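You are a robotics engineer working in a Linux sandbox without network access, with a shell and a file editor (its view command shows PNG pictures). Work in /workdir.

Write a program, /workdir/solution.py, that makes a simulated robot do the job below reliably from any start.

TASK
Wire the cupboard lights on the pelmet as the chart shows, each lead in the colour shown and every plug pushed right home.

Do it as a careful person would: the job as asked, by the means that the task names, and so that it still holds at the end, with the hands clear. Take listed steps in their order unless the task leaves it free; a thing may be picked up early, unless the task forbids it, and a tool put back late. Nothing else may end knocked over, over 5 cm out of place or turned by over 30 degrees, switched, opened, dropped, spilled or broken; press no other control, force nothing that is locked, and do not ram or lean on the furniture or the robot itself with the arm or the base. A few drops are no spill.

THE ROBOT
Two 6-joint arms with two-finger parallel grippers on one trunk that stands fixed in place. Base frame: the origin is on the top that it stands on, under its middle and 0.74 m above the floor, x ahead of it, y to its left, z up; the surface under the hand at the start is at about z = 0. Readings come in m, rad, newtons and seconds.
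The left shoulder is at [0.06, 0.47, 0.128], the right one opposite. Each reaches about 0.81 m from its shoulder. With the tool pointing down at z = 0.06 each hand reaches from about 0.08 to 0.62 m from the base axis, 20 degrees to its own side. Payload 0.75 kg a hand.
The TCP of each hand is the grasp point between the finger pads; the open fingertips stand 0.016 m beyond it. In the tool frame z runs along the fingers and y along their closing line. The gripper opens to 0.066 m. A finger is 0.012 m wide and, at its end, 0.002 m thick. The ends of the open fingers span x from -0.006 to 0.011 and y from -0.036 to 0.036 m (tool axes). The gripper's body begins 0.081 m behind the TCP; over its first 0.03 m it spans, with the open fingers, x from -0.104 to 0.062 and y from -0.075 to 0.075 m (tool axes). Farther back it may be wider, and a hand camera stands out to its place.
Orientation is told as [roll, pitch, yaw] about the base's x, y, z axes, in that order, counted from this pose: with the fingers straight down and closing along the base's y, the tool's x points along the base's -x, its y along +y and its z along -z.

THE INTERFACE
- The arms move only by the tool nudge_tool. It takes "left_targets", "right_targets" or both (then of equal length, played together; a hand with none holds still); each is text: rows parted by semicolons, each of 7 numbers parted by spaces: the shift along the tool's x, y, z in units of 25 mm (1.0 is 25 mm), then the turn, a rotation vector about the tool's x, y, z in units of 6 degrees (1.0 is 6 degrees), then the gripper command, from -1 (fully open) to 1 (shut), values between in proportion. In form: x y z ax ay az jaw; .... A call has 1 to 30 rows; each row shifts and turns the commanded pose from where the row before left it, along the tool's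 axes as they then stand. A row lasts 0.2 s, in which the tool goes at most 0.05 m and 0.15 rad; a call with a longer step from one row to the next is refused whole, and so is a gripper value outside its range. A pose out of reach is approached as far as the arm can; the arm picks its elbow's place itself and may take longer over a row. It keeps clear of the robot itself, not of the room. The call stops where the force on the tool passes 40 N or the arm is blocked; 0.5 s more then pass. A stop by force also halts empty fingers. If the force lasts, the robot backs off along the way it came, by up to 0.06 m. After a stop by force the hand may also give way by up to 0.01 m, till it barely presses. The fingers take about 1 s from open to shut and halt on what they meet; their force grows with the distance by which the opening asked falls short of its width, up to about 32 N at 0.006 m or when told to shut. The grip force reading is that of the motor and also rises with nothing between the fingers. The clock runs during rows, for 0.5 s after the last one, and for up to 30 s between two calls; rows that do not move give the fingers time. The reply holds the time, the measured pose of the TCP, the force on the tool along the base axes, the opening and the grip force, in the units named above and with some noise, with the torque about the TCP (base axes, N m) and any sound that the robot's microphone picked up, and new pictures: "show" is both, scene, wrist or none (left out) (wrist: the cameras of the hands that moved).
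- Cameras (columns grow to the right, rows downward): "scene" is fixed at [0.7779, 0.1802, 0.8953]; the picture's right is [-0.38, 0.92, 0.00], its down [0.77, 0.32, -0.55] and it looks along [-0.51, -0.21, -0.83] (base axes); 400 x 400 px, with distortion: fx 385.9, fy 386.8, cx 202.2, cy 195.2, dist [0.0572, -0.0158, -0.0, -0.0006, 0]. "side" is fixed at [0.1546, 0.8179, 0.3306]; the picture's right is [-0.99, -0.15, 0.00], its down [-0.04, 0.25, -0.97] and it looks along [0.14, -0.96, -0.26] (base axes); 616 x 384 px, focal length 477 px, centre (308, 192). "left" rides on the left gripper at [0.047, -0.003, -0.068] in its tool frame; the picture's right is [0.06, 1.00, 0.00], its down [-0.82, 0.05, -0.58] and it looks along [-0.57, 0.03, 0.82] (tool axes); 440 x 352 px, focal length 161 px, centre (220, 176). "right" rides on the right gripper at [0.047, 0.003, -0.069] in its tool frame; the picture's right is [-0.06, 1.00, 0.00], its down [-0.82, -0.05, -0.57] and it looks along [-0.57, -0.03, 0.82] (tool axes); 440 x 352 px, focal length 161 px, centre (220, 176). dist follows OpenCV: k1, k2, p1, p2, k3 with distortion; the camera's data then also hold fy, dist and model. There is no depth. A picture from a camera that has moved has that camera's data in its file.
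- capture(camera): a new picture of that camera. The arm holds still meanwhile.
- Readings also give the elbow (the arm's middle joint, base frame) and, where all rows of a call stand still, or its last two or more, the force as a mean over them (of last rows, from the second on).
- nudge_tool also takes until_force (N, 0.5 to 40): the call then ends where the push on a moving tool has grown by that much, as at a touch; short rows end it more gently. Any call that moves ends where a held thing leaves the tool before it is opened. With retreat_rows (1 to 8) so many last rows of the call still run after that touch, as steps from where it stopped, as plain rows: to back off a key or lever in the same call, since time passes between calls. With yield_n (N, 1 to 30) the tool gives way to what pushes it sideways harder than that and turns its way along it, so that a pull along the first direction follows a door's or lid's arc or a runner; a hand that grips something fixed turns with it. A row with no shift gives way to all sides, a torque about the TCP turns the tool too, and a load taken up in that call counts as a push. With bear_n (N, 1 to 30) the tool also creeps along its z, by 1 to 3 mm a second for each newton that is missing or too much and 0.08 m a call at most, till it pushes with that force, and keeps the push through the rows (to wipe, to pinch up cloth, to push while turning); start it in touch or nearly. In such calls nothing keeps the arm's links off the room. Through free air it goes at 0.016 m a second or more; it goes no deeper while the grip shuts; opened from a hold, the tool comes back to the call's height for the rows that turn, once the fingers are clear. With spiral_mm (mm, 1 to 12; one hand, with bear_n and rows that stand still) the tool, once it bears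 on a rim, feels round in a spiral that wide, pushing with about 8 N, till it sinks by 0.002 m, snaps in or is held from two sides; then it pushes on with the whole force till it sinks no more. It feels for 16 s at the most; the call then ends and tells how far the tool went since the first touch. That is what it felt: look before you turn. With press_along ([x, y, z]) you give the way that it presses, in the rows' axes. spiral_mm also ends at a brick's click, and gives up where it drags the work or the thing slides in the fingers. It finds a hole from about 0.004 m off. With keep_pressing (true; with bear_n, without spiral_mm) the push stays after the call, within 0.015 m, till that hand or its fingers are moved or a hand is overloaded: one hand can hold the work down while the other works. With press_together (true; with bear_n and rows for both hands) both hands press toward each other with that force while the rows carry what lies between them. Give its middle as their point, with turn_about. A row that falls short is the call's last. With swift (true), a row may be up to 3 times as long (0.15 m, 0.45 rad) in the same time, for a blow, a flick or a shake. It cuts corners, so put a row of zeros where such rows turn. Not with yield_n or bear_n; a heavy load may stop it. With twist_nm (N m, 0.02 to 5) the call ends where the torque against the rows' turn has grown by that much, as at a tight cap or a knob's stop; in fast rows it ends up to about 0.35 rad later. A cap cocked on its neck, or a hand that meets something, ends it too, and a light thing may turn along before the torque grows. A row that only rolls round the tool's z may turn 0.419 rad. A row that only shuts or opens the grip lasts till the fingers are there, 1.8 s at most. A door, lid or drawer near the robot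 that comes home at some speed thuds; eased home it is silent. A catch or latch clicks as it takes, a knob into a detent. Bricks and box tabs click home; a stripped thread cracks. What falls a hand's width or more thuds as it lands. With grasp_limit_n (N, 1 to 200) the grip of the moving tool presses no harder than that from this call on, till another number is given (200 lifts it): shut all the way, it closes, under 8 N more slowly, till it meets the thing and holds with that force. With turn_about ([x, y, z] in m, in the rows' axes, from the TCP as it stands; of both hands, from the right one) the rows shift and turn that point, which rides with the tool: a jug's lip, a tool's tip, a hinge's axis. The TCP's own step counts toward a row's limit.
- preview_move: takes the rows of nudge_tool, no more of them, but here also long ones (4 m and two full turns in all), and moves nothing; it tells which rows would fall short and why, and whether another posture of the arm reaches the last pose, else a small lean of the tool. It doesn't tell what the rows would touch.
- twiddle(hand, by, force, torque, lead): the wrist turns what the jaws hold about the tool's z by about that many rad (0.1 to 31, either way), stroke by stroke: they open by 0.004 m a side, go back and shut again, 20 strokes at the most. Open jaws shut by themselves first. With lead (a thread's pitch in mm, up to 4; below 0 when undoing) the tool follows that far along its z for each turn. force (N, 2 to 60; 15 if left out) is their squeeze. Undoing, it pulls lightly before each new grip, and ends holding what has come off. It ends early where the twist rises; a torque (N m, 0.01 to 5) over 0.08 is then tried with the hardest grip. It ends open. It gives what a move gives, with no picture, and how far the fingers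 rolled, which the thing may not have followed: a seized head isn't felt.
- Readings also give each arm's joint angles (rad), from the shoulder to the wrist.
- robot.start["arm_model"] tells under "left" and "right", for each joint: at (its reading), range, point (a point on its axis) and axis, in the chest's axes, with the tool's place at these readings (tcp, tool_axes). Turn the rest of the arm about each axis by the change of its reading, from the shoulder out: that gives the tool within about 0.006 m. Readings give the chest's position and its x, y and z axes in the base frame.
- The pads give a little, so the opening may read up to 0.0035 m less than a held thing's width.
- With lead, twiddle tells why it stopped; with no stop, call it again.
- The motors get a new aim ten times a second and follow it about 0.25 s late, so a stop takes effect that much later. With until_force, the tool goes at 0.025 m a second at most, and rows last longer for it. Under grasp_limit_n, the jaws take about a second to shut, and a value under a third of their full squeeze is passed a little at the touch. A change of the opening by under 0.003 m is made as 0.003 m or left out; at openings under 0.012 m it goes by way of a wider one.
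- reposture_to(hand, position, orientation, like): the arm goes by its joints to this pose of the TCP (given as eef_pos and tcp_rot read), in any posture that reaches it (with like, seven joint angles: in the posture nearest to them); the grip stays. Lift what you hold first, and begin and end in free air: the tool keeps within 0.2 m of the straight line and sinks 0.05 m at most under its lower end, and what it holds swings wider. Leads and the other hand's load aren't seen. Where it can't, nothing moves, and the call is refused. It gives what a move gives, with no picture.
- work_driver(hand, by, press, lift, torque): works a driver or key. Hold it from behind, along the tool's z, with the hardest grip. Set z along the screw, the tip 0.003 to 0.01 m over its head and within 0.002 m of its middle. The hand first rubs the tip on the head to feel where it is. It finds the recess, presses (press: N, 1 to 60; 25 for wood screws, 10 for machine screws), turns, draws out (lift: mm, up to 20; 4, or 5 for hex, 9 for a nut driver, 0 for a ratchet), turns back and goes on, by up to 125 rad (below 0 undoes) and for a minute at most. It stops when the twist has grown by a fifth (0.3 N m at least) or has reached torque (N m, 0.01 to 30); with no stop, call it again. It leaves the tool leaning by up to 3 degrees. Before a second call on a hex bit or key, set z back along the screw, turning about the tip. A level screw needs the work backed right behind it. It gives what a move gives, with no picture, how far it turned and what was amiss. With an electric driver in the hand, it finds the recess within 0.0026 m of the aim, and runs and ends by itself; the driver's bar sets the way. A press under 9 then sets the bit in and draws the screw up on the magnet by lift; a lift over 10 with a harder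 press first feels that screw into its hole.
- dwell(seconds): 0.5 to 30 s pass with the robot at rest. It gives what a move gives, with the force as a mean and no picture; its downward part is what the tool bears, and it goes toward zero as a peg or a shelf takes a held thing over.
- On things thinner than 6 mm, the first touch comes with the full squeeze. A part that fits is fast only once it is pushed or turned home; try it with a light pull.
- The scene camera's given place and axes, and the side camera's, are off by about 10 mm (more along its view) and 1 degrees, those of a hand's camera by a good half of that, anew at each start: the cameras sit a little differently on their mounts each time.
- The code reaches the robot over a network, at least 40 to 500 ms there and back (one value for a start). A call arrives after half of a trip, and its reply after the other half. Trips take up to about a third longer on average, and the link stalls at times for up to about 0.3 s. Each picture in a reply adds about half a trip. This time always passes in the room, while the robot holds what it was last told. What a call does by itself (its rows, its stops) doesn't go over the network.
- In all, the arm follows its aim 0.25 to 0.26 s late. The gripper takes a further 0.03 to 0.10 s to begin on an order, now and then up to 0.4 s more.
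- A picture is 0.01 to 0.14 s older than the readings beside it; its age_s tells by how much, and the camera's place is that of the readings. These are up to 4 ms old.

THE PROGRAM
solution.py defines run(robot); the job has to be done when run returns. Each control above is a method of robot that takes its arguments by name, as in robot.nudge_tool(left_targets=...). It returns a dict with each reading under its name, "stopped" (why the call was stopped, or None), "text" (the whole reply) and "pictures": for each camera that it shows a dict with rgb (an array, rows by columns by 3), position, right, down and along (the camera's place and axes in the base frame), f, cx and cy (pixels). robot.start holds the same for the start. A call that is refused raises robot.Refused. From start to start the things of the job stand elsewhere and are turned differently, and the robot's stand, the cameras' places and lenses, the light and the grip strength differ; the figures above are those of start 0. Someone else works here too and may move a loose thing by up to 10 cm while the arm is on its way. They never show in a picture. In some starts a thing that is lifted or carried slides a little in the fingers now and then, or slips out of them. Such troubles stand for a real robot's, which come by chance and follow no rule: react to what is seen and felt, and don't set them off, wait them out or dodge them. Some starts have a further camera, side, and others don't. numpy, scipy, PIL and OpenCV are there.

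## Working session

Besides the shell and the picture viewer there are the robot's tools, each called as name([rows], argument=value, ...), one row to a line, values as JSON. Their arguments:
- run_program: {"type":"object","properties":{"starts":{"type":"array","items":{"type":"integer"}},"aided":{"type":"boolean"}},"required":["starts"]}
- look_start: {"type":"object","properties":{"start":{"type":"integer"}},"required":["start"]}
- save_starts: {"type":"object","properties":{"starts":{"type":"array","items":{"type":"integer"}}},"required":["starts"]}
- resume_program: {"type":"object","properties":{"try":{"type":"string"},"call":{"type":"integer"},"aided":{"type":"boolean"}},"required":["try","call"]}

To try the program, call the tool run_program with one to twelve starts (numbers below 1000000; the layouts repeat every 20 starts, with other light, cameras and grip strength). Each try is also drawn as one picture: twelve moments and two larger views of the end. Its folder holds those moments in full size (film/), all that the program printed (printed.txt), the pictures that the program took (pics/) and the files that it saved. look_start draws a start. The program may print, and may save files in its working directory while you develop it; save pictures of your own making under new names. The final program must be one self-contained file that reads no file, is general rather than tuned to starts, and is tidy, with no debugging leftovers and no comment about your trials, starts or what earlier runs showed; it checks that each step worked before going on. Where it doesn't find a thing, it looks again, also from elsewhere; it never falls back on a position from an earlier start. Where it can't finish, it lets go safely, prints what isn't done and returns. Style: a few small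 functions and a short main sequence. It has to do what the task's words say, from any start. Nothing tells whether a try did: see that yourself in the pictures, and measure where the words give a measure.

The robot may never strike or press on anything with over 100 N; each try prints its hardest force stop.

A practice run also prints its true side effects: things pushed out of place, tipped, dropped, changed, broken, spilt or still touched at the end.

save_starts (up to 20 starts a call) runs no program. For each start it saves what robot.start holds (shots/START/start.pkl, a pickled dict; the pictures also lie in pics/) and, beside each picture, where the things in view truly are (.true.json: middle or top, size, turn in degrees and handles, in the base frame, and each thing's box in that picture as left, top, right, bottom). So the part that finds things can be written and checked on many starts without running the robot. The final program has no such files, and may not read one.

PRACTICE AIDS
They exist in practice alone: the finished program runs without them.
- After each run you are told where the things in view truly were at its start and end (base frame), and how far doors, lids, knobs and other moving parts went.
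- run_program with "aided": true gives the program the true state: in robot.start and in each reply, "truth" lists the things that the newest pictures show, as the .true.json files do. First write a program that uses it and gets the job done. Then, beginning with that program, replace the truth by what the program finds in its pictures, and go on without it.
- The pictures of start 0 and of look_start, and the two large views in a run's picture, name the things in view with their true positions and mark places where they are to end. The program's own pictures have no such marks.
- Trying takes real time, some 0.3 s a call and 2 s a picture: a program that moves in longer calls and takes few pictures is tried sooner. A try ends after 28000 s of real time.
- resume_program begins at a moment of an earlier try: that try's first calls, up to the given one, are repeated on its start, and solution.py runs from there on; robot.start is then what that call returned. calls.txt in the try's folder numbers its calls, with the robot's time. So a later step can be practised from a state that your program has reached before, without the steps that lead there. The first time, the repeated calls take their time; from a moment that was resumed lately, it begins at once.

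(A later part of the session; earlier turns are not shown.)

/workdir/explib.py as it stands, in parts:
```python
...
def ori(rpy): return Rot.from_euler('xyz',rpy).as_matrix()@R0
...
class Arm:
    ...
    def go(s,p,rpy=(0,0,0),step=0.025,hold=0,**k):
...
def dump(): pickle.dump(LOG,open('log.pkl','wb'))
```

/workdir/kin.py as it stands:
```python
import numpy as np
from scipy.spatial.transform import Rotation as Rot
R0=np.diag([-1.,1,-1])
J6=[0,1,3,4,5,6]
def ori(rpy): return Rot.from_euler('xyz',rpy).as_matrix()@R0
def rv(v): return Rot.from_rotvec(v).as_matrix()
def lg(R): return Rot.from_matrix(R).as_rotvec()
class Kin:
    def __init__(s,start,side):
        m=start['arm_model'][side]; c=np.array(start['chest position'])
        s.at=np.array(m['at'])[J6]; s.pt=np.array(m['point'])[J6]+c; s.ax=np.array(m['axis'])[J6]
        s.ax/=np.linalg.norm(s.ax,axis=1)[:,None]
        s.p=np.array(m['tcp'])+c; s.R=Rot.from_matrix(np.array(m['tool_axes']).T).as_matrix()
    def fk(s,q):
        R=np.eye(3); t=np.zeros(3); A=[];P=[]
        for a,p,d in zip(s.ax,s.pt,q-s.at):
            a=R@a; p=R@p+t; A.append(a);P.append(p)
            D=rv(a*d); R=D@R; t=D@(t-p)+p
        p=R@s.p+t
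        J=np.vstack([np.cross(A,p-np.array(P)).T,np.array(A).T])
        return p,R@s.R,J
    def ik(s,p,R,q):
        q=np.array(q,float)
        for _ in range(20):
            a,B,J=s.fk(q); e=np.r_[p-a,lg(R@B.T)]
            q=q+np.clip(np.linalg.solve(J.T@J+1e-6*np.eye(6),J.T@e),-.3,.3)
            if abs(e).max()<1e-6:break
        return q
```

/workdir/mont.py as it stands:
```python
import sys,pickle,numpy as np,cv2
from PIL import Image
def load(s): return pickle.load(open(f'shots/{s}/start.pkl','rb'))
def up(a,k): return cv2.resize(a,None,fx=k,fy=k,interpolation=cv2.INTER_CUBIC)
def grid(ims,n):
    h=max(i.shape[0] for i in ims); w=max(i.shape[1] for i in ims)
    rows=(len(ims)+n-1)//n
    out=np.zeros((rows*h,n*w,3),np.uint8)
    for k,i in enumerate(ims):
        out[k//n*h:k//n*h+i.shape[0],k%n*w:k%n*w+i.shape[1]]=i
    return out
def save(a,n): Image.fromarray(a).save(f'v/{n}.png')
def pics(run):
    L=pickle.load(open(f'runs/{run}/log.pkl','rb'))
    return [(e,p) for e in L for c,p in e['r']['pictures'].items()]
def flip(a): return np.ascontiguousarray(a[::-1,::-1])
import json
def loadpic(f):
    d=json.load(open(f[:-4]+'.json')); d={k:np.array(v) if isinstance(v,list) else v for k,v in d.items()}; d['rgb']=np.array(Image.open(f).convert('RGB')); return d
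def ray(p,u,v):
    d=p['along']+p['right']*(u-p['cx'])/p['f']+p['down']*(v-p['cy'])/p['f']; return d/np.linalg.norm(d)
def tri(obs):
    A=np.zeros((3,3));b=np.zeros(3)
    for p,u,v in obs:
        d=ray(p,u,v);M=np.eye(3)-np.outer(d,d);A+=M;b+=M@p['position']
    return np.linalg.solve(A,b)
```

View /workdir/v/a.png

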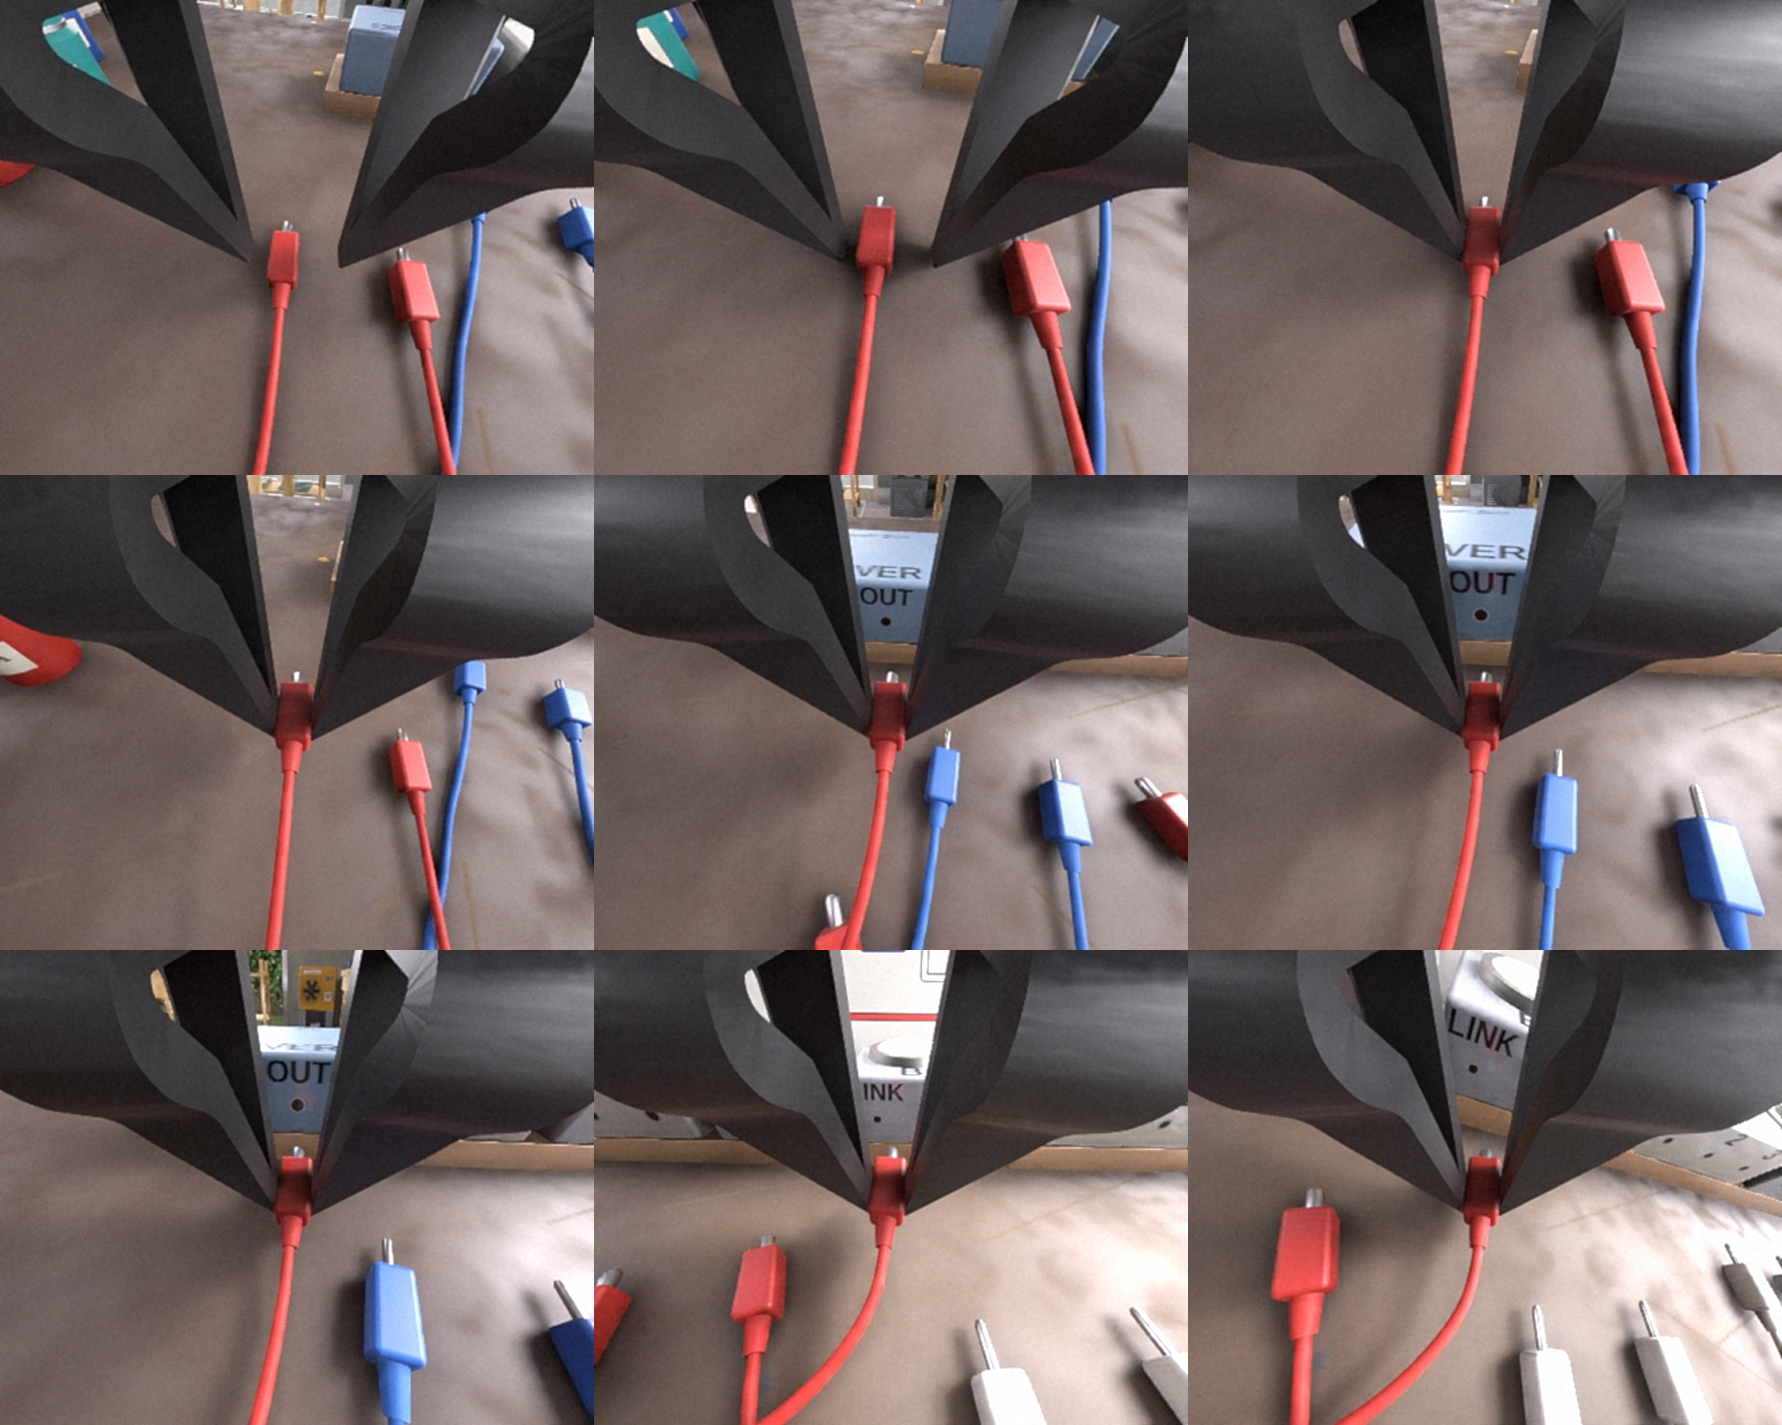

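```bash
cd /workdir; cat >> mont.py <<'E'
def proj(p,X):
    d=np.asarray(X)-p['position']; z=d@p['along']
    return np.stack([p['cx']+p['f']*(d@p['right'])/z-0.5,p['cy']+p['f']*(d@p['down'])/z-0.5],-1)
def rect(p,o,a,b,w,h):
    X=np.array(o)+np.arange(w)[None,:,None]*np.array(a)+np.arange(h)[:,None,None]*np.array(b)
    return cv2.remap(p['rgb'],proj(p,X).astype(np.float32),None,cv2.INTER_CUBIC)
E
python3 -c "
from mont import *
ims=[]
for n,y0 in (('072',0.37),('074',0.30),('077',0.2),('079',0.08)):
    p=loadpic(f'runs/002_start0/pics/{n}_left.png')
    im=rect(p,[0.4665,y0,0.09],[0,-.0002,0],[0,0,-.0002],900,450)
    for k in range(0,900,50): cv2.line(im,(k,0),(k,12),(255,255,0)); cv2.putText(im,str(round(y0*1000-k/5)),(k,24),0,0.4,(255,255,0))
    for k in range(0,450,50): cv2.line(im,(0,k),(12,k),(255,255,0)); cv2.putText(im,str(round(90-k/5)),(14,k+4),0,0.4,(255,255,0))
    ims.append(im)
save(grid(ims,2),'a')
"
```

```text
(no output)
```

View /workdir/v/a.png

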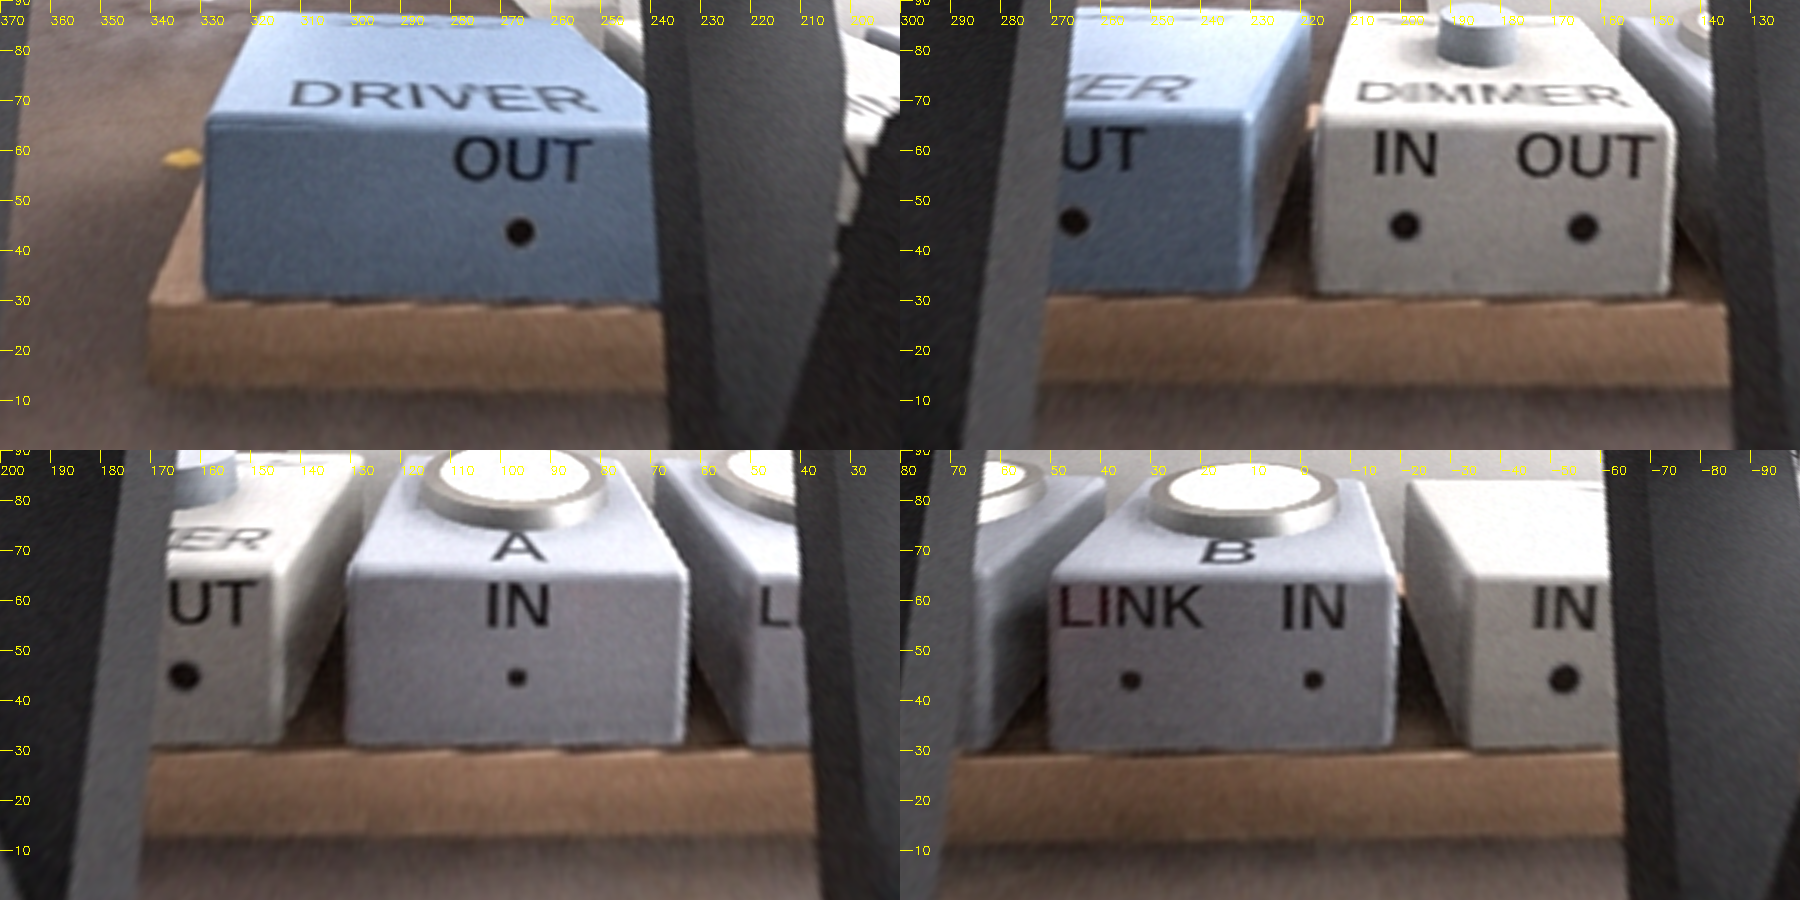

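```bash
cd /workdir; cat >> explib.py <<'E'
def tr(a,name,near):
    T=[t for t in a.last.get('truth',[]) if t['name']==name]
    if T:
        t=min(T,key=lambda t:np.linalg.norm(np.array(t['centre'])-near)); print('    truth',t['centre'],t['yaw'],t['tilt'],file=TXT,flush=True); return np.array(t['centre'])
E
cat explib.py > solution.py; cat >> solution.py <<'E'
def run(robot):
    a=Arm(robot,'left'); a.jaw=1
    a.p=np.array([0.42,0.26,0.035]);a.R=ori([0,0,0])
    a.go([0.41,0.264,0.043],(0,0,0.02))
    for x in np.arange(0.43,0.50,0.005):
        a.go([x,0.264,0.043],(0,0,0.02),step=0.003,show='wrist'); tr(a,'red plug',a.p)
        if a.last['stopped']: break
    dump()
E
```

```text
(no output)
```

resume_program(try="004_start0", call=7, aided=true)

```text
start 0: the program ran to its end; ended at 33 s after 11 calls; force stops 1, the hardest at 40 N; side effects: lights red a is still touched; picture: runs/005_start0/film.png
truly, at the start (base frame, m): red lead middle [0.195, 0.293, 0.003]; red plug middle [0.311, 0.334, 0.007], turned -80.0 degrees; red plug middle [0.309, 0.275, 0.007], turned -82.0 degrees; blue lead middle [0.262, 0.228, 0.003]; blue plug middle [0.384, 0.231, 0.007], turned -101.0 degrees; blue plug middle [0.371, 0.177, 0.007], turned -101.0 degrees; red lead middle [0.264, 0.062, 0.003]; red plug middle [0.365, 0.125, 0.007], turned -71.0 degrees; red plug middle [0.383, 0.072, 0.007], turned -71.0 degrees; white lead middle [0.234, -0.048, 0.003]; white plug middle [0.349, -0.009, 0.007], turned -85.0 degrees; white plug middle [0.354, -0.065, 0.007], turned -85.0 degrees; white lead middle [0.277, -0.177, 0.004]; white plug middle [0.394, -0.156, 0.007], turned -92.0 degrees; white plug middle [0.394, -0.211, 0.007],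 turned -98.0 degrees; blue lead middle [0.243, -0.233, 0.003]
truly, at the end (base frame, m): red lead middle [0.286, 0.278, 0.005]; red plug middle [0.443, 0.262, 0.028], turned -89.0 degrees; red plug middle [0.326, 0.259, 0.007], turned -67.0 degrees; blue lead middle [0.262, 0.228, 0.003]; blue plug middle [0.384, 0.231, 0.007], turned -101.0 degrees; blue plug middle [0.371, 0.177, 0.007], turned -101.0 degrees; red lead middle [0.264, 0.062, 0.003]; red plug middle [0.365, 0.125, 0.007], turned -71.0 degrees; red plug middle [0.383, 0.072, 0.007], turned -71.0 degrees; white lead middle [0.234, -0.048, 0.003]; white plug middle [0.349, -0.009, 0.007], turned -85.0 degrees; white plug middle [0.354, -0.065, 0.007], turned -85.0 degrees; white lead middle [0.277, -0.177, 0.004]; white plug middle [0.394, -0.156, 0.007], turned -92.0 degrees; white plug middle [0.394, -0.211, 0.007], turned -98.0 degrees; blue lead middle [0.243, -0.233, 0.003]
```

```bash
cd /workdir; cat runs/005_start0/log.txt | cut -c1-330; python3 -c "
from mont import *
ps=[(e,p) for e,p in pics('005_start0') if p['f']<170]
save(grid([up(flip(p['rgb'])[60:220,170:270],3.5) for e,p in ps],5),'a')
"
```

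```text
1  16.5 [0.41  0.264 0.043] [0.4108, 0.2633, 0.0353] [0.007, 0.014, 0.012] [7.3, -4.1, -2.3] 0.0117 32.1 None []
2  18.8 [0.43  0.264 0.043] [0.4264, 0.2626, 0.0433] [0.002, 0.006, 0.012] [-7.3, 3.2, -1.3] 0.0117 31.7 None []
    truth [0.425, 0.263, 0.034] -91.0 89
3  20.4 [0.435 0.264 0.043] [0.4318, 0.2624, 0.0428] [0.002, 0.004, 0.012] [-8.2, 3.6, -0.7] 0.0117 31.9 None []
    truth [0.43, 0.263, 0.034] -91.0 89
4  21.9 [0.44  0.264 0.043] [0.4372, 0.2617, 0.043] [0.002, 0.004, 0.012] [-7.2, 4.4, -0.7] 0.0117 31.6 None []
    truth [0.436, 0.262, 0.034] -91.0 89
5  23.5 [0.445 0.264 0.043] [0.4414, 0.2621, 0.0427] [0.002, 0.004, 0.012] [-8.7, 4.2, -0.2] 0.0117 31.9 None []
    truth [0.44, 0.263, 0.033] -91.0 89
6  25.1 [0.45  0.264 0.043] [0.4443, 0.2621, 0.0424] [0.005, 0.009, 0.008] [-9.6, 3.7, 0.3] 0.0117 31.8 None []
    truth [0.443, 0.263, 0.033] -91.0 89
7  26.7 [0.455 0.264 0.043] [0.4445, 0.2621, 0.0426] [0.012, 0.023, 0.009] [-18.1, 7.8, 4.6] 0.0117 32.1 None []
    truth [0.443, 0.263, 0.033] -91.0 88
8  28.2 [0.46  0.264 0.043] [0.4451, 0.2618, 0.0415] [0.019, 0.037, 0.012] [-25.5, 11.1, 8.3] 0.012 31.7 None []
    truth [0.443, 0.262, 0.033] -90.0 90
9  29.8 [0.465 0.264 0.043] [0.4462, 0.2616, 0.0386] [0.026, 0.051, 0.014] [-28.6, 12.3, 6.3] 0.012 32.0 None []
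    truth [0.443, 0.262, 0.03] -90.0 97
10  31.4 [0.47  0.264 0.043] [0.4475, 0.2615, 0.0357] [0.033, 0.064, 0.019] [-34.4, 14.1, 5.4] 0.012 32.4 None []
    truth [0.443, 0.262, 0.028] -90.0 103
11  33.0 [0.475 0.264 0.043] [0.4476, 0.2612, 0.0357] [0.037, 0.073, 0.031] [2.8, -1.2, 2.2] 0.012 32.0 stopped in row 2 (left hand): the force on the tool passed its limit at 40 N (the readings are from after the stop); the commanded pose is now the measured one ['stops so far: 1, the hardest at 40 N', 'stopped in row 2 (left h
    truth [0.443, 0.262, 0.028] -89.0 103
```

View /workdir/v/a.png

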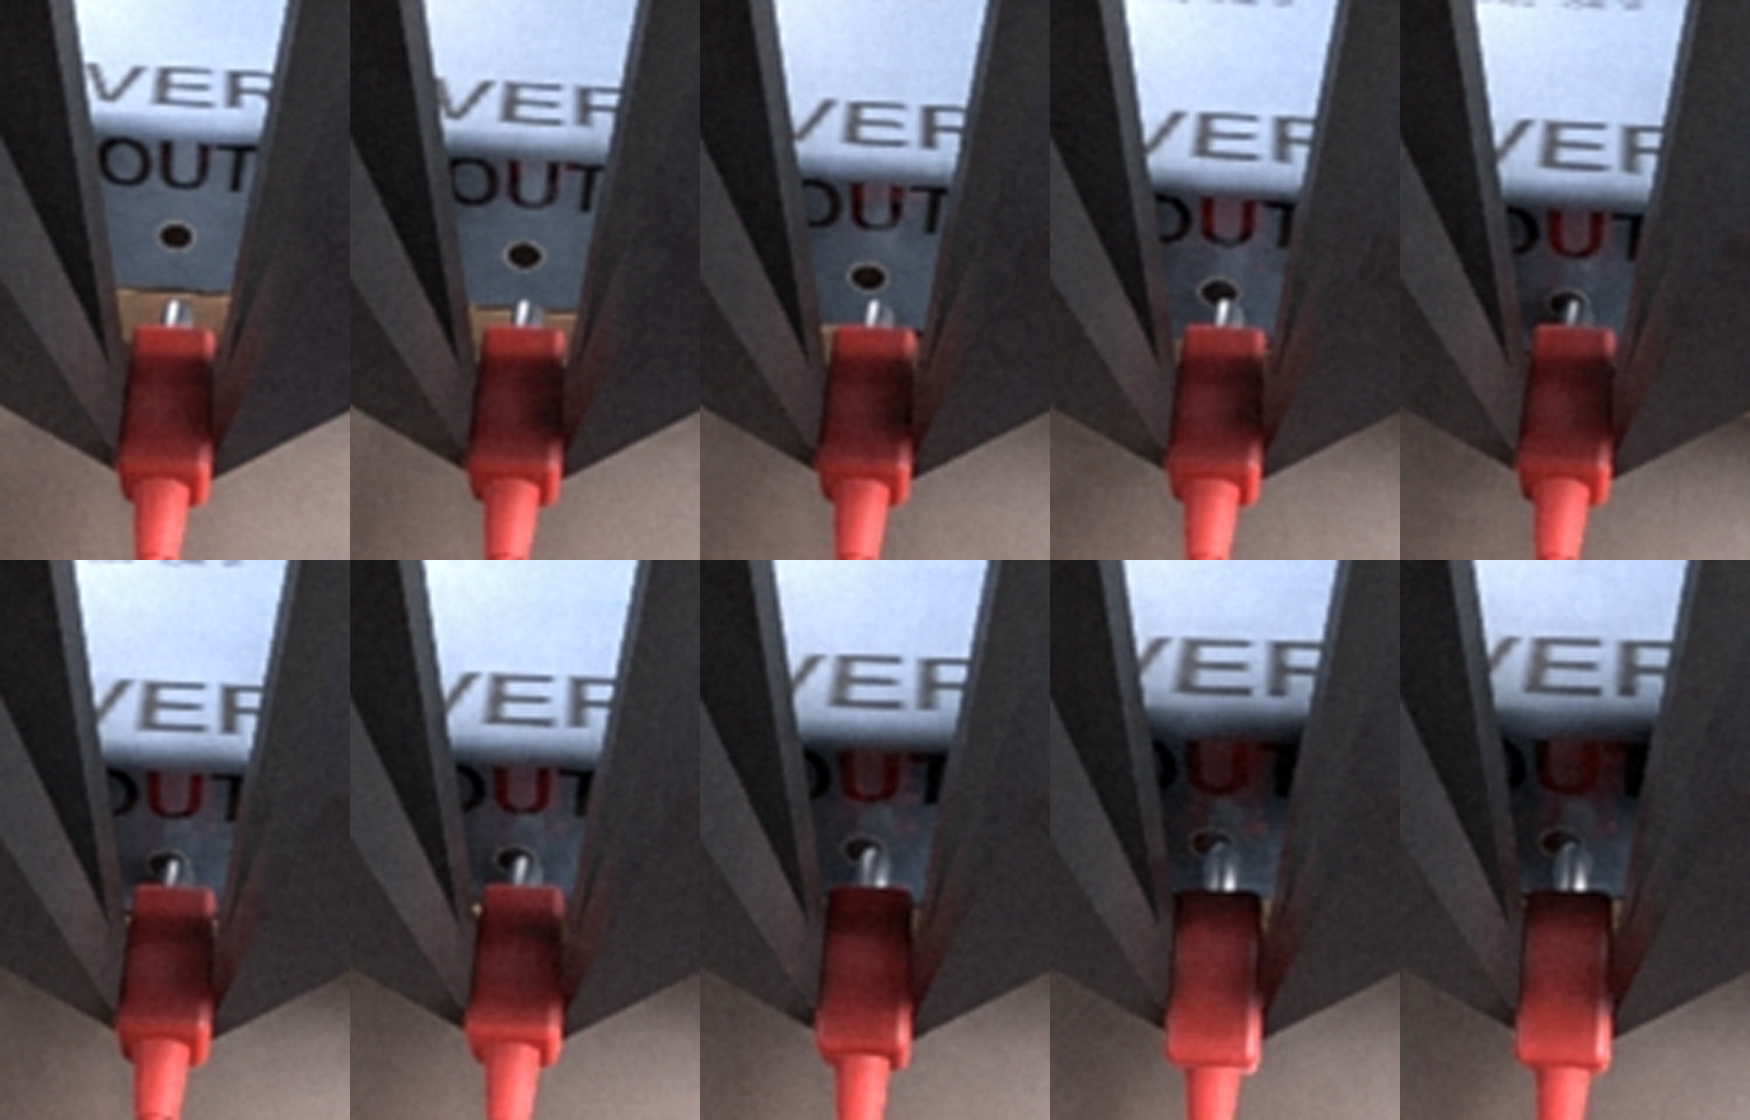

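```bash
cd /workdir; cat > an2.py <<'E'
from kin import *
import pickle,sys
from scipy.optimize import least_squares
f=lambda v,n=6,d=1:' '.join(f'{x:{n}.{d}f}' for x in v)
def data(run,s):
    st=pickle.load(open(f'shots/{s}/start.pkl','rb')); K={h:Kin(st,h) for h in ('left','right')}
    out=[]
    for e in pickle.load(open(f'runs/{run}/log.pkl','rb')):
        h=e['side'];r=e['r']
        if r['stopped']: continue
        q=np.array(r[h+'_joint angles'])[J6]
        q=K[h].ik(np.array(r[h+'_eef_pos']),ori(r[h+'_tcp_rot']),q)
        dq=K[h].ik(e['p'],e['R'],q)-q
        out.append((h,q,dq,K[h].fk(q)[2],np.r_[r[h+'_force'],r[h+'_wrist_torque']]))
    return out
if __name__=='__main__':
    for h,q,dq,J,W in data('005_start0',0)+data('003_start0',0):
        print(h[0],f(dq*1e3,5,0),'|',f(W[:3]),f(W[3:],6,2),'|',f(-J.T@W,6,2),'|',f(-J.T@np.r_[W[:3],0,0,0],6,2))
E
python3 an2.py
```

```text
l     0   -25     9    -1    -0     9 |    7.3   -4.1   -2.3  -0.08  -0.01   0.07 |   0.14  -0.11   2.45  -0.06   1.73  -0.07 |   0.07  -0.16   2.41   0.03   1.68  -0.00
l    -6     4    -5    -1    -5     2 |   -7.3    3.2   -1.3  -0.13  -0.16   0.04 |  -0.30  -1.02  -2.88  -0.19  -1.38  -0.04 |  -0.34  -1.22  -3.08  -0.14  -1.58   0.00
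l    -7     3    -6    -0    -2     1 |   -8.2    3.6   -0.7  -0.17  -0.17   0.02 |  -0.34  -0.83  -3.02  -0.22  -1.55  -0.02 |  -0.36  -1.06  -3.25  -0.15  -1.78   0.00
l    -8     1    -2    -0    -4     0 |   -7.2    4.4   -0.7  -0.12  -0.20   0.05 |   0.21  -0.79  -2.83   0.04  -1.45  -0.05 |   0.16  -1.02  -3.06   0.07  -1.68   0.00
l    -8     4    -7    -0    -1     0 |   -8.7    4.2   -0.2  -0.13  -0.17   0.03 |  -0.18  -0.70  -3.12  -0.13  -1.72  -0.03 |  -0.21  -0.91  -3.33  -0.08  -1.93   0.00
l   -10     5   -11     0    -5     2 |   -9.6    3.7    0.3  -0.12  -0.14  -0.02 |  -0.59  -0.56  -3.19  -0.26  -1.86   0.02 |  -0.57  -0.74  -3.37  -0.23  -2.04   0.00
l   -15     9   -16    -1   -18    -3 |  -18.1    7.8    4.6   0.00  -0.19   0.06 |  -0.70   0.50  -5.23  -0.26  -3.78  -0.06 |  -0.76   0.33  -5.40  -0.31  -3.94   0.00
l   -19     9   -21    -1   -29   -10 |  -25.5   11.1    8.3   0.03  -0.19   0.05 |  -0.98   1.39  -6.98  -0.34  -5.45  -0.05 |  -1.03   1.23  -7.13  -0.42  -5.60   0.00
l   -23     5   -27    -2   -36   -16 |  -28.6   12.3    6.3   0.08  -0.19   0.09 |  -1.11   0.12  -8.64  -0.39  -6.13  -0.10 |  -1.20  -0.01  -8.77  -0.49  -6.26   0.00
l   -27     2   -32    -3   -42   -24 |  -34.4   14.1    5.4   0.04  -0.36   0.24 |  -1.46  -0.74 -10.71  -0.62  -7.15  -0.25 |  -1.70  -1.04 -11.01  -0.70  -7.45   0.00
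r     8   -10    11    -2    -4     7 |    4.1    3.6    3.2  -0.16   0.11  -0.03 |   0.04   0.13   1.92   0.05   0.90  -0.03 |   0.01   0.32   2.10   0.00   1.09   0.00
l    -5    -3     6    -1    -4    -7 |    3.7   -3.9    3.4   0.15   0.10   0.03 |  -0.07   0.20   1.97  -0.04   0.89  -0.03 |  -0.10   0.37   2.14  -0.08   1.07   0.00
l    -1    14   -19     1    10     1 |   -3.7    6.7   -5.0  -0.19  -0.04  -0.01 |  -0.11  -1.17  -2.79  -0.10  -1.35   0.01 |  -0.10  -1.36  -2.98  -0.05  -1.53  -0.00
l    -3    15   -20     2     3    -5 |   -5.7    8.7   -2.7   0.14   0.04   0.04 |   0.15  -0.86  -3.04   0.09  -2.21  -0.04 |   0.11  -0.72  -2.90   0.05  -2.08  -0.00
l    -3    -4     1    -4     1    -4 |    5.7   -3.8    1.7   0.19   0.13   0.03 |   0.10  -0.00   2.02   0.11   1.15  -0.03 |   0.07   0.21   2.23   0.03   1.37  -0.00
l     0    15   -18     1    15     1 |   -6.5    4.7   -3.0  -0.01  -0.17   0.02 |  -0.28   0.16  -2.00   0.21  -1.24  -0.01 |  -0.30   0.01  -2.14   0.12  -1.39  -0.00
l     2     6    14   -20   -11    11 |    1.4   -2.0    2.4   0.09   0.10   0.08 |  -0.19   0.78   1.44   0.04   0.42  -0.05 |  -0.27   0.92   1.57   0.09   0.57   0.00
l     8    12   -11   -12     5    14 |   -3.4    5.5   -0.9  -0.21  -0.05  -0.03 |   0.54  -0.51  -2.33  -0.20  -1.08  -0.04 |   0.57  -0.71  -2.53  -0.14  -1.29  -0.00
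l    -0    10    -7    -4     2     2 |   -2.6    5.4   -1.2  -0.20   0.03  -0.02 |   0.52  -0.70  -2.17  -0.26  -1.03  -0.05 |   0.54  -0.86  -2.33  -0.16  -1.20  -0.00
l    -1     9    -8     3    -2     1 |   -3.3    8.6   -1.1  -0.12  -0.09  -0.08 |   0.82  -0.92  -2.89  -0.10  -1.68   0.03 |   0.90  -1.06  -3.04  -0.16  -1.84  -0.00
l     1     7    -4     3    -3    -2 |   -3.8   10.4   -0.5  -0.11  -0.15  -0.08 |   0.88  -0.73  -2.78   0.01  -2.04   0.04 |   0.96  -0.89  -2.93  -0.10  -2.20  -0.00
l    -7   -17     8     5     4    -5 |    5.2   -8.4    1.1  -0.13  -0.16   0.01 |  -0.07   0.03   2.52   0.04   2.17  -0.01 |  -0.08  -0.17   2.33  -0.03   1.97   0.00
l    -2     6     1    -3     2     1 |    5.0   -3.8    2.4  -0.07  -0.19   0.01 |   0.14   0.21   2.22   0.17   1.44  -0.01 |   0.13   0.02   2.03   0.10   1.25   0.00
r    10    -3     4    -4    -1     6 |    1.6    1.4    0.4  -0.09   0.02   0.01 |  -0.01  -0.17   0.49   0.06   0.35   0.01 |   0.00  -0.09   0.57   0.00   0.42   0.00
r     2     4    -2     1     1     4 |   -3.0   -5.6   -3.5   0.20  -0.06   0.02 |  -0.06  -0.66  -2.06  -0.06  -1.07   0.02 |  -0.04  -0.86  -2.26  -0.02  -1.27  -0.00
r     0     1    10    -0   -16    -6 |   -4.6   -6.1   -2.1  -0.17   0.12  -0.01 |  -0.14  -0.78  -2.33  -0.06  -1.73  -0.01 |  -0.15  -0.57  -2.12  -0.06  -1.52  -0.00
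r     4   -17     7    -5    -0     3 |    6.5    3.6    1.1  -0.14   0.10   0.00 |   0.26  -0.15   2.04   0.21   1.31  -0.00 |   0.26   0.01   2.21   0.15   1.47   0.00
r    10    12   -15     2    10    19 |   -5.0   -4.1   -2.9   0.05  -0.16  -0.04 |  -0.06   0.01  -1.68   0.25  -0.93  -0.02 |  -0.10  -0.15  -1.84   0.20  -1.09  -0.00
r    -0    13     1   -13    -6     4 |    0.8    0.7    1.6  -0.05   0.11  -0.08 |   0.04   0.47   0.74   0.02   0.14  -0.06 |  -0.04   0.58   0.86   0.09   0.26   0.00
r     3    16   -15    -4     7     1 |   -3.1   -4.8   -1.2   0.14  -0.06   0.02 |   0.44  -0.62  -2.21  -0.19  -0.99  -0.03 |   0.46  -0.77  -2.36  -0.17  -1.14  -0.00
r    -1    14   -18     3    10    -2 |   -2.6   -5.7    0.3   0.14  -0.05   0.08 |   0.54  -0.08  -1.83  -0.06  -1.06   0.03 |   0.62  -0.23  -1.98  -0.08  -1.23  -0.00
r    -2    17   -19     4     4    -3 |   -2.1   -7.5   -0.4   0.12  -0.09   0.07 |   1.04  -0.48  -2.24   0.07  -1.40   0.02 |   1.11  -0.62  -2.39   0.01  -1.56  -0.00
r    -1    10    -9     4     1    -6 |   -4.2   -9.9   -1.0   0.11  -0.10   0.06 |   0.56  -1.01  -2.88  -0.17  -1.99   0.02 |   0.62  -1.15  -3.02  -0.23  -2.14  -0.00
r     2   -33    14     3    -2     2 |    1.9    1.8   -3.0   0.10  -0.16  -0.02 |   0.29  -1.32  -0.19   0.20   0.69  -0.02 |   0.27  -1.49  -0.37   0.12   0.52   0.00
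```

```bash
cd /workdir; cat explib.py > solution.py; cat >> solution.py <<'E'
def run(robot):
    a=Arm(robot,'left'); a.jaw=1
    a.p=np.array([0.42,0.26,0.035]);a.R=ori([0,0,0])
    for dy,dz in ((0,0),(0.001,0),(-0.001,0),(0,0.001),(0,-0.001),(0.002,0),(0,0.002)):
        y,z=0.2665+dy,0.0445+dz
        a.go([0.42,y,z],(0,0,0.02),step=0.01,tag=str((dy,dz)))
        a.go([0.445,y,z],(0,0,0.02),step=0.005,show='wrist'); tr(a,'red plug',a.p)
        a.go([0.453,y,z],(0,0,0.02),step=0.002,show='wrist'); tr(a,'red plug',a.p)
    y,z=0.2665,0.0445
    a.go([0.42,y,z],(0,0,0.02),step=0.01)
    a.go([0.445,y,z],(0,0,0.02),step=0.005)
    for x in np.arange(0.453,0.48,0.004):
        a.go([x,y,z],(0,0,0.02),step=0.002,show='wrist'); tr(a,'red plug',a.p)
        if a.last['stopped']: break
    dump()
E
```

```text
(no output)
```

resume_program(try="004_start0", call=7, aided=true)

```text
start 0: the program ran to its end; ended at 74 s after 29 calls; force stops 1, the hardest at 40 N; side effects: lights red a is still touched; picture: runs/006_start0/film.png
truly, at the start (base frame, m): red lead middle [0.195, 0.293, 0.003]; red plug middle [0.311, 0.334, 0.007], turned -80.0 degrees; red plug middle [0.309, 0.275, 0.007], turned -82.0 degrees; blue lead middle [0.262, 0.228, 0.003]; blue plug middle [0.384, 0.231, 0.007], turned -101.0 degrees; blue plug middle [0.371, 0.177, 0.007], turned -101.0 degrees; red lead middle [0.264, 0.062, 0.003]; red plug middle [0.365, 0.125, 0.007], turned -71.0 degrees; red plug middle [0.383, 0.072, 0.007], turned -71.0 degrees; white lead middle [0.234, -0.048, 0.003]; white plug middle [0.349, -0.009, 0.007], turned -85.0 degrees; white plug middle [0.354, -0.065, 0.007], turned -85.0 degrees; white lead middle [0.277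, -0.177, 0.004]; white plug middle [0.394, -0.156, 0.007], turned -92.0 degrees; white plug middle [0.394, -0.211, 0.007], turned -98.0 degrees; blue lead middle [0.243, -0.233, 0.003]
truly, at the end (base frame, m): red lead middle [0.297, 0.285, 0.01]; red plug middle [0.45, 0.264, 0.034], turned -90.0 degrees; red plug middle [0.344, 0.252, 0.007], turned -80.0 degrees; blue lead middle [0.262, 0.229, 0.003]; blue plug middle [0.384, 0.231, 0.007], turned -101.0 degrees; blue plug middle [0.371, 0.177, 0.007], turned -101.0 degrees; red lead middle [0.264, 0.062, 0.003]; red plug middle [0.365, 0.125, 0.007], turned -71.0 degrees; red plug middle [0.383, 0.072, 0.007], turned -71.0 degrees; white lead middle [0.234, -0.048, 0.003]; white plug middle [0.349, -0.009, 0.007], turned -85.0 degrees; white plug middle [0.354, -0.065, 0.007], turned -85.0 degrees; white lead middle [0.277, -0.177, 0.004]; white plug middle [0.394, -0.156, 0.007], turned -92.0 degrees; white plug middle [0.394, -0.211, 0.007], turned -98.0 degrees; blue lead middle [0.243, -0.233, 0.003]
```

```bash
cd /workdir; cat runs/006_start0/log.txt | cut -c1-230; python3 -c "
from mont import *
ps=[(e,p) for e,p in pics('006_start0') if p['f']<170]
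save(grid([up(flip(p['rgb'])[110:190,190:250],4) for e,p in ps],7),'a')
"
```

```text
1 (0, 0) 16.7 [0.42   0.2665 0.0445] [0.4165, 0.2657, 0.0346] [0.011, 0.021, 0.009] [2.5, -1.7, -4.2] 0.0117 32.1 None []
2  18.9 [0.445  0.2665 0.0445] [0.4413, 0.2647, 0.0439] [0.002, 0.004, 0.012] [-7.6, 3.1, -1.3] 0.0117 31.7 None []
    truth [0.44, 0.265, 0.034] -91.0 89
3  21.0 [0.453  0.2665 0.0445] [0.4463, 0.2639, 0.0435] [0.003, 0.01, 0.007] [-12.0, 4.3, 0.8] 0.0117 31.8 None []
    truth [0.445, 0.265, 0.034] -91.0 89
4 (0.001, 0) 23.0 [0.42   0.2675 0.0445] [0.4206, 0.2682, 0.0385] [0.009, 0.015, 0.016] [7.6, -3.8, -0.6] 0.0117 32.4 None []
5  25.1 [0.445  0.2675 0.0445] [0.4421, 0.2664, 0.0446] [0.001, 0.004, 0.016] [-7.5, 3.6, -0.6] 0.0117 32.0 None []
    truth [0.441, 0.267, 0.035] -91.0 89
6  27.3 [0.453  0.2675 0.0445] [0.4454, 0.2641, 0.0436] [0.004, 0.01, 0.005] [-10.9, 4.5, -1.1] 0.0117 31.9 None []
    truth [0.444, 0.265, 0.034] -92.0 89
7 (-0.001, 0) 29.3 [0.42   0.2655 0.0445] [0.42, 0.2666, 0.0373] [0.009, 0.016, 0.016] [8.3, -4.9, -1.5] 0.0117 31.8 None []
8  31.4 [0.445  0.2655 0.0445] [0.4442, 0.2656, 0.0437] [0.002, 0.003, 0.016] [-7.2, 3.8, -0.8] 0.0117 31.7 None []
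    truth [0.443, 0.266, 0.034] -91.0 89
9  33.6 [0.453  0.2655 0.0445] [0.4473, 0.2642, 0.044] [0.007, 0.014, 0.011] [-12.8, 6.1, 2.5] 0.012 32.0 None []
    truth [0.446, 0.265, 0.034] -92.0 89
10 (0, 0.001) 35.6 [0.42   0.2665 0.0455] [0.4214, 0.2679, 0.0395] [0.009, 0.017, 0.016] [8.7, -4.5, -1.4] 0.012 32.4 None []
11  37.7 [0.445  0.2665 0.0455] [0.4431, 0.2658, 0.0442] [0.002, 0.004, 0.016] [-6.8, 4.1, -1.5] 0.012 32.1 None []
    truth [0.442, 0.266, 0.035] -91.0 89
12  39.9 [0.453  0.2665 0.0455] [0.447, 0.264, 0.0439] [0.005, 0.012, 0.012] [-12.7, 5.2, 2.0] 0.012 31.8 None []
    truth [0.445, 0.265, 0.034] -92.0 89
13 (0, -0.001) 41.9 [0.42   0.2665 0.0435] [0.4221, 0.2667, 0.0365] [0.009, 0.016, 0.016] [8.2, -4.6, -2.3] 0.012 32.0 None []
14  44.0 [0.445  0.2665 0.0435] [0.443, 0.2659, 0.0423] [0.002, 0.003, 0.016] [-7.9, 3.8, -0.2] 0.012 31.7 None []
    truth [0.441, 0.267, 0.033] -91.0 89
15  46.2 [0.453  0.2665 0.0435] [0.447, 0.2639, 0.043] [0.003, 0.01, 0.009] [-12.0, 4.9, 3.2] 0.012 32.5 None []
    truth [0.445, 0.265, 0.034] -92.0 91
16 (0.002, 0) 48.2 [0.42   0.2685 0.0445] [0.4216, 0.2695, 0.0386] [0.009, 0.016, 0.016] [8.3, -4.5, -1.8] 0.012 32.5 None []
17  50.3 [0.445  0.2685 0.0445] [0.444, 0.2687, 0.0429] [0.003, 0.005, 0.014] [-9.7, 4.1, 0.3] 0.0117 32.0 None []
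    truth [0.442, 0.269, 0.034] -91.0 91
18  52.5 [0.453  0.2685 0.0445] [0.4438, 0.2671, 0.041] [0.01, 0.024, 0.012] [-16.4, 6.4, 0.0] 0.0117 32.3 None []
    truth [0.442, 0.268, 0.032] -91.0 90
19 (0, 0.002) 54.5 [0.42   0.2665 0.0465] [0.4212, 0.2679, 0.0392] [0.009, 0.016, 0.016] [7.9, -4.6, -1.6] 0.0117 31.7 None []
20  56.6 [0.445  0.2665 0.0465] [0.4431, 0.2676, 0.0455] [0.002, 0.004, 0.016] [-7.7, 3.4, -1.1] 0.0117 32.1 None []
    truth [0.442, 0.268, 0.036] -91.0 91
21  58.8 [0.453  0.2665 0.0465] [0.4466, 0.2642, 0.0432] [0.005, 0.014, 0.008] [-12.6, 4.4, -0.4] 0.012 32.3 None []
    truth [0.445, 0.265, 0.034] -92.0 91
22  60.8 [0.42   0.2665 0.0445] [0.4218, 0.2665, 0.0376] [0.009, 0.016, 0.016] [8.6, -4.5, -1.3] 0.012 32.0 None []
23  62.9 [0.445  0.2665 0.0445] [0.444, 0.2667, 0.0427] [0.002, 0.004, 0.016] [-7.8, 3.7, 0.2] 0.0117 32.6 None []
24  64.9 [0.453  0.2665 0.0445] [0.447, 0.2643, 0.0431] [0.006, 0.014, 0.009] [-13.5, 5.2, 2.7] 0.012 32.3 None []
    truth [0.446, 0.265, 0.034] -92.0 91
25  66.4 [0.457  0.2665 0.0445] [0.4486, 0.264, 0.0431] [0.009, 0.021, 0.009] [-16.7, 6.7, 4.4] 0.012 32.3 None []
    truth [0.447, 0.265, 0.034] -92.0 90
26  68.2 [0.461  0.2665 0.0445] [0.4516, 0.2639, 0.0431] [0.01, 0.024, 0.01] [-18.5, 8.0, 5.4] 0.0117 31.7 None []
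    truth [0.45, 0.265, 0.034] -91.0 90
27  69.8 [0.465  0.2665 0.0445] [0.4519, 0.2637, 0.0432] [0.014, 0.033, 0.023] [-26.5, 9.4, 8.9] 0.012 31.6 None []
    truth [0.45, 0.264, 0.034] -91.0 90
28  71.5 [0.469  0.2665 0.0445] [0.4521, 0.2635, 0.0433] [0.017, 0.043, 0.037] [-31.8, 11.7, 11.9] 0.012 32.1 None []
    truth [0.45, 0.264, 0.034] -90.0 89
29  73.2 [0.473  0.2665 0.0445] [0.4522, 0.2635, 0.0434] [0.021, 0.052, 0.038] [3.2, -1.9, 5.6] 0.0117 32.4 stopped in row 3 (left hand): the force on the tool passed its limit at 40 N (the readings are from after the stop); the c
    truth [0.45, 0.264, 0.034] -90.0 89
```

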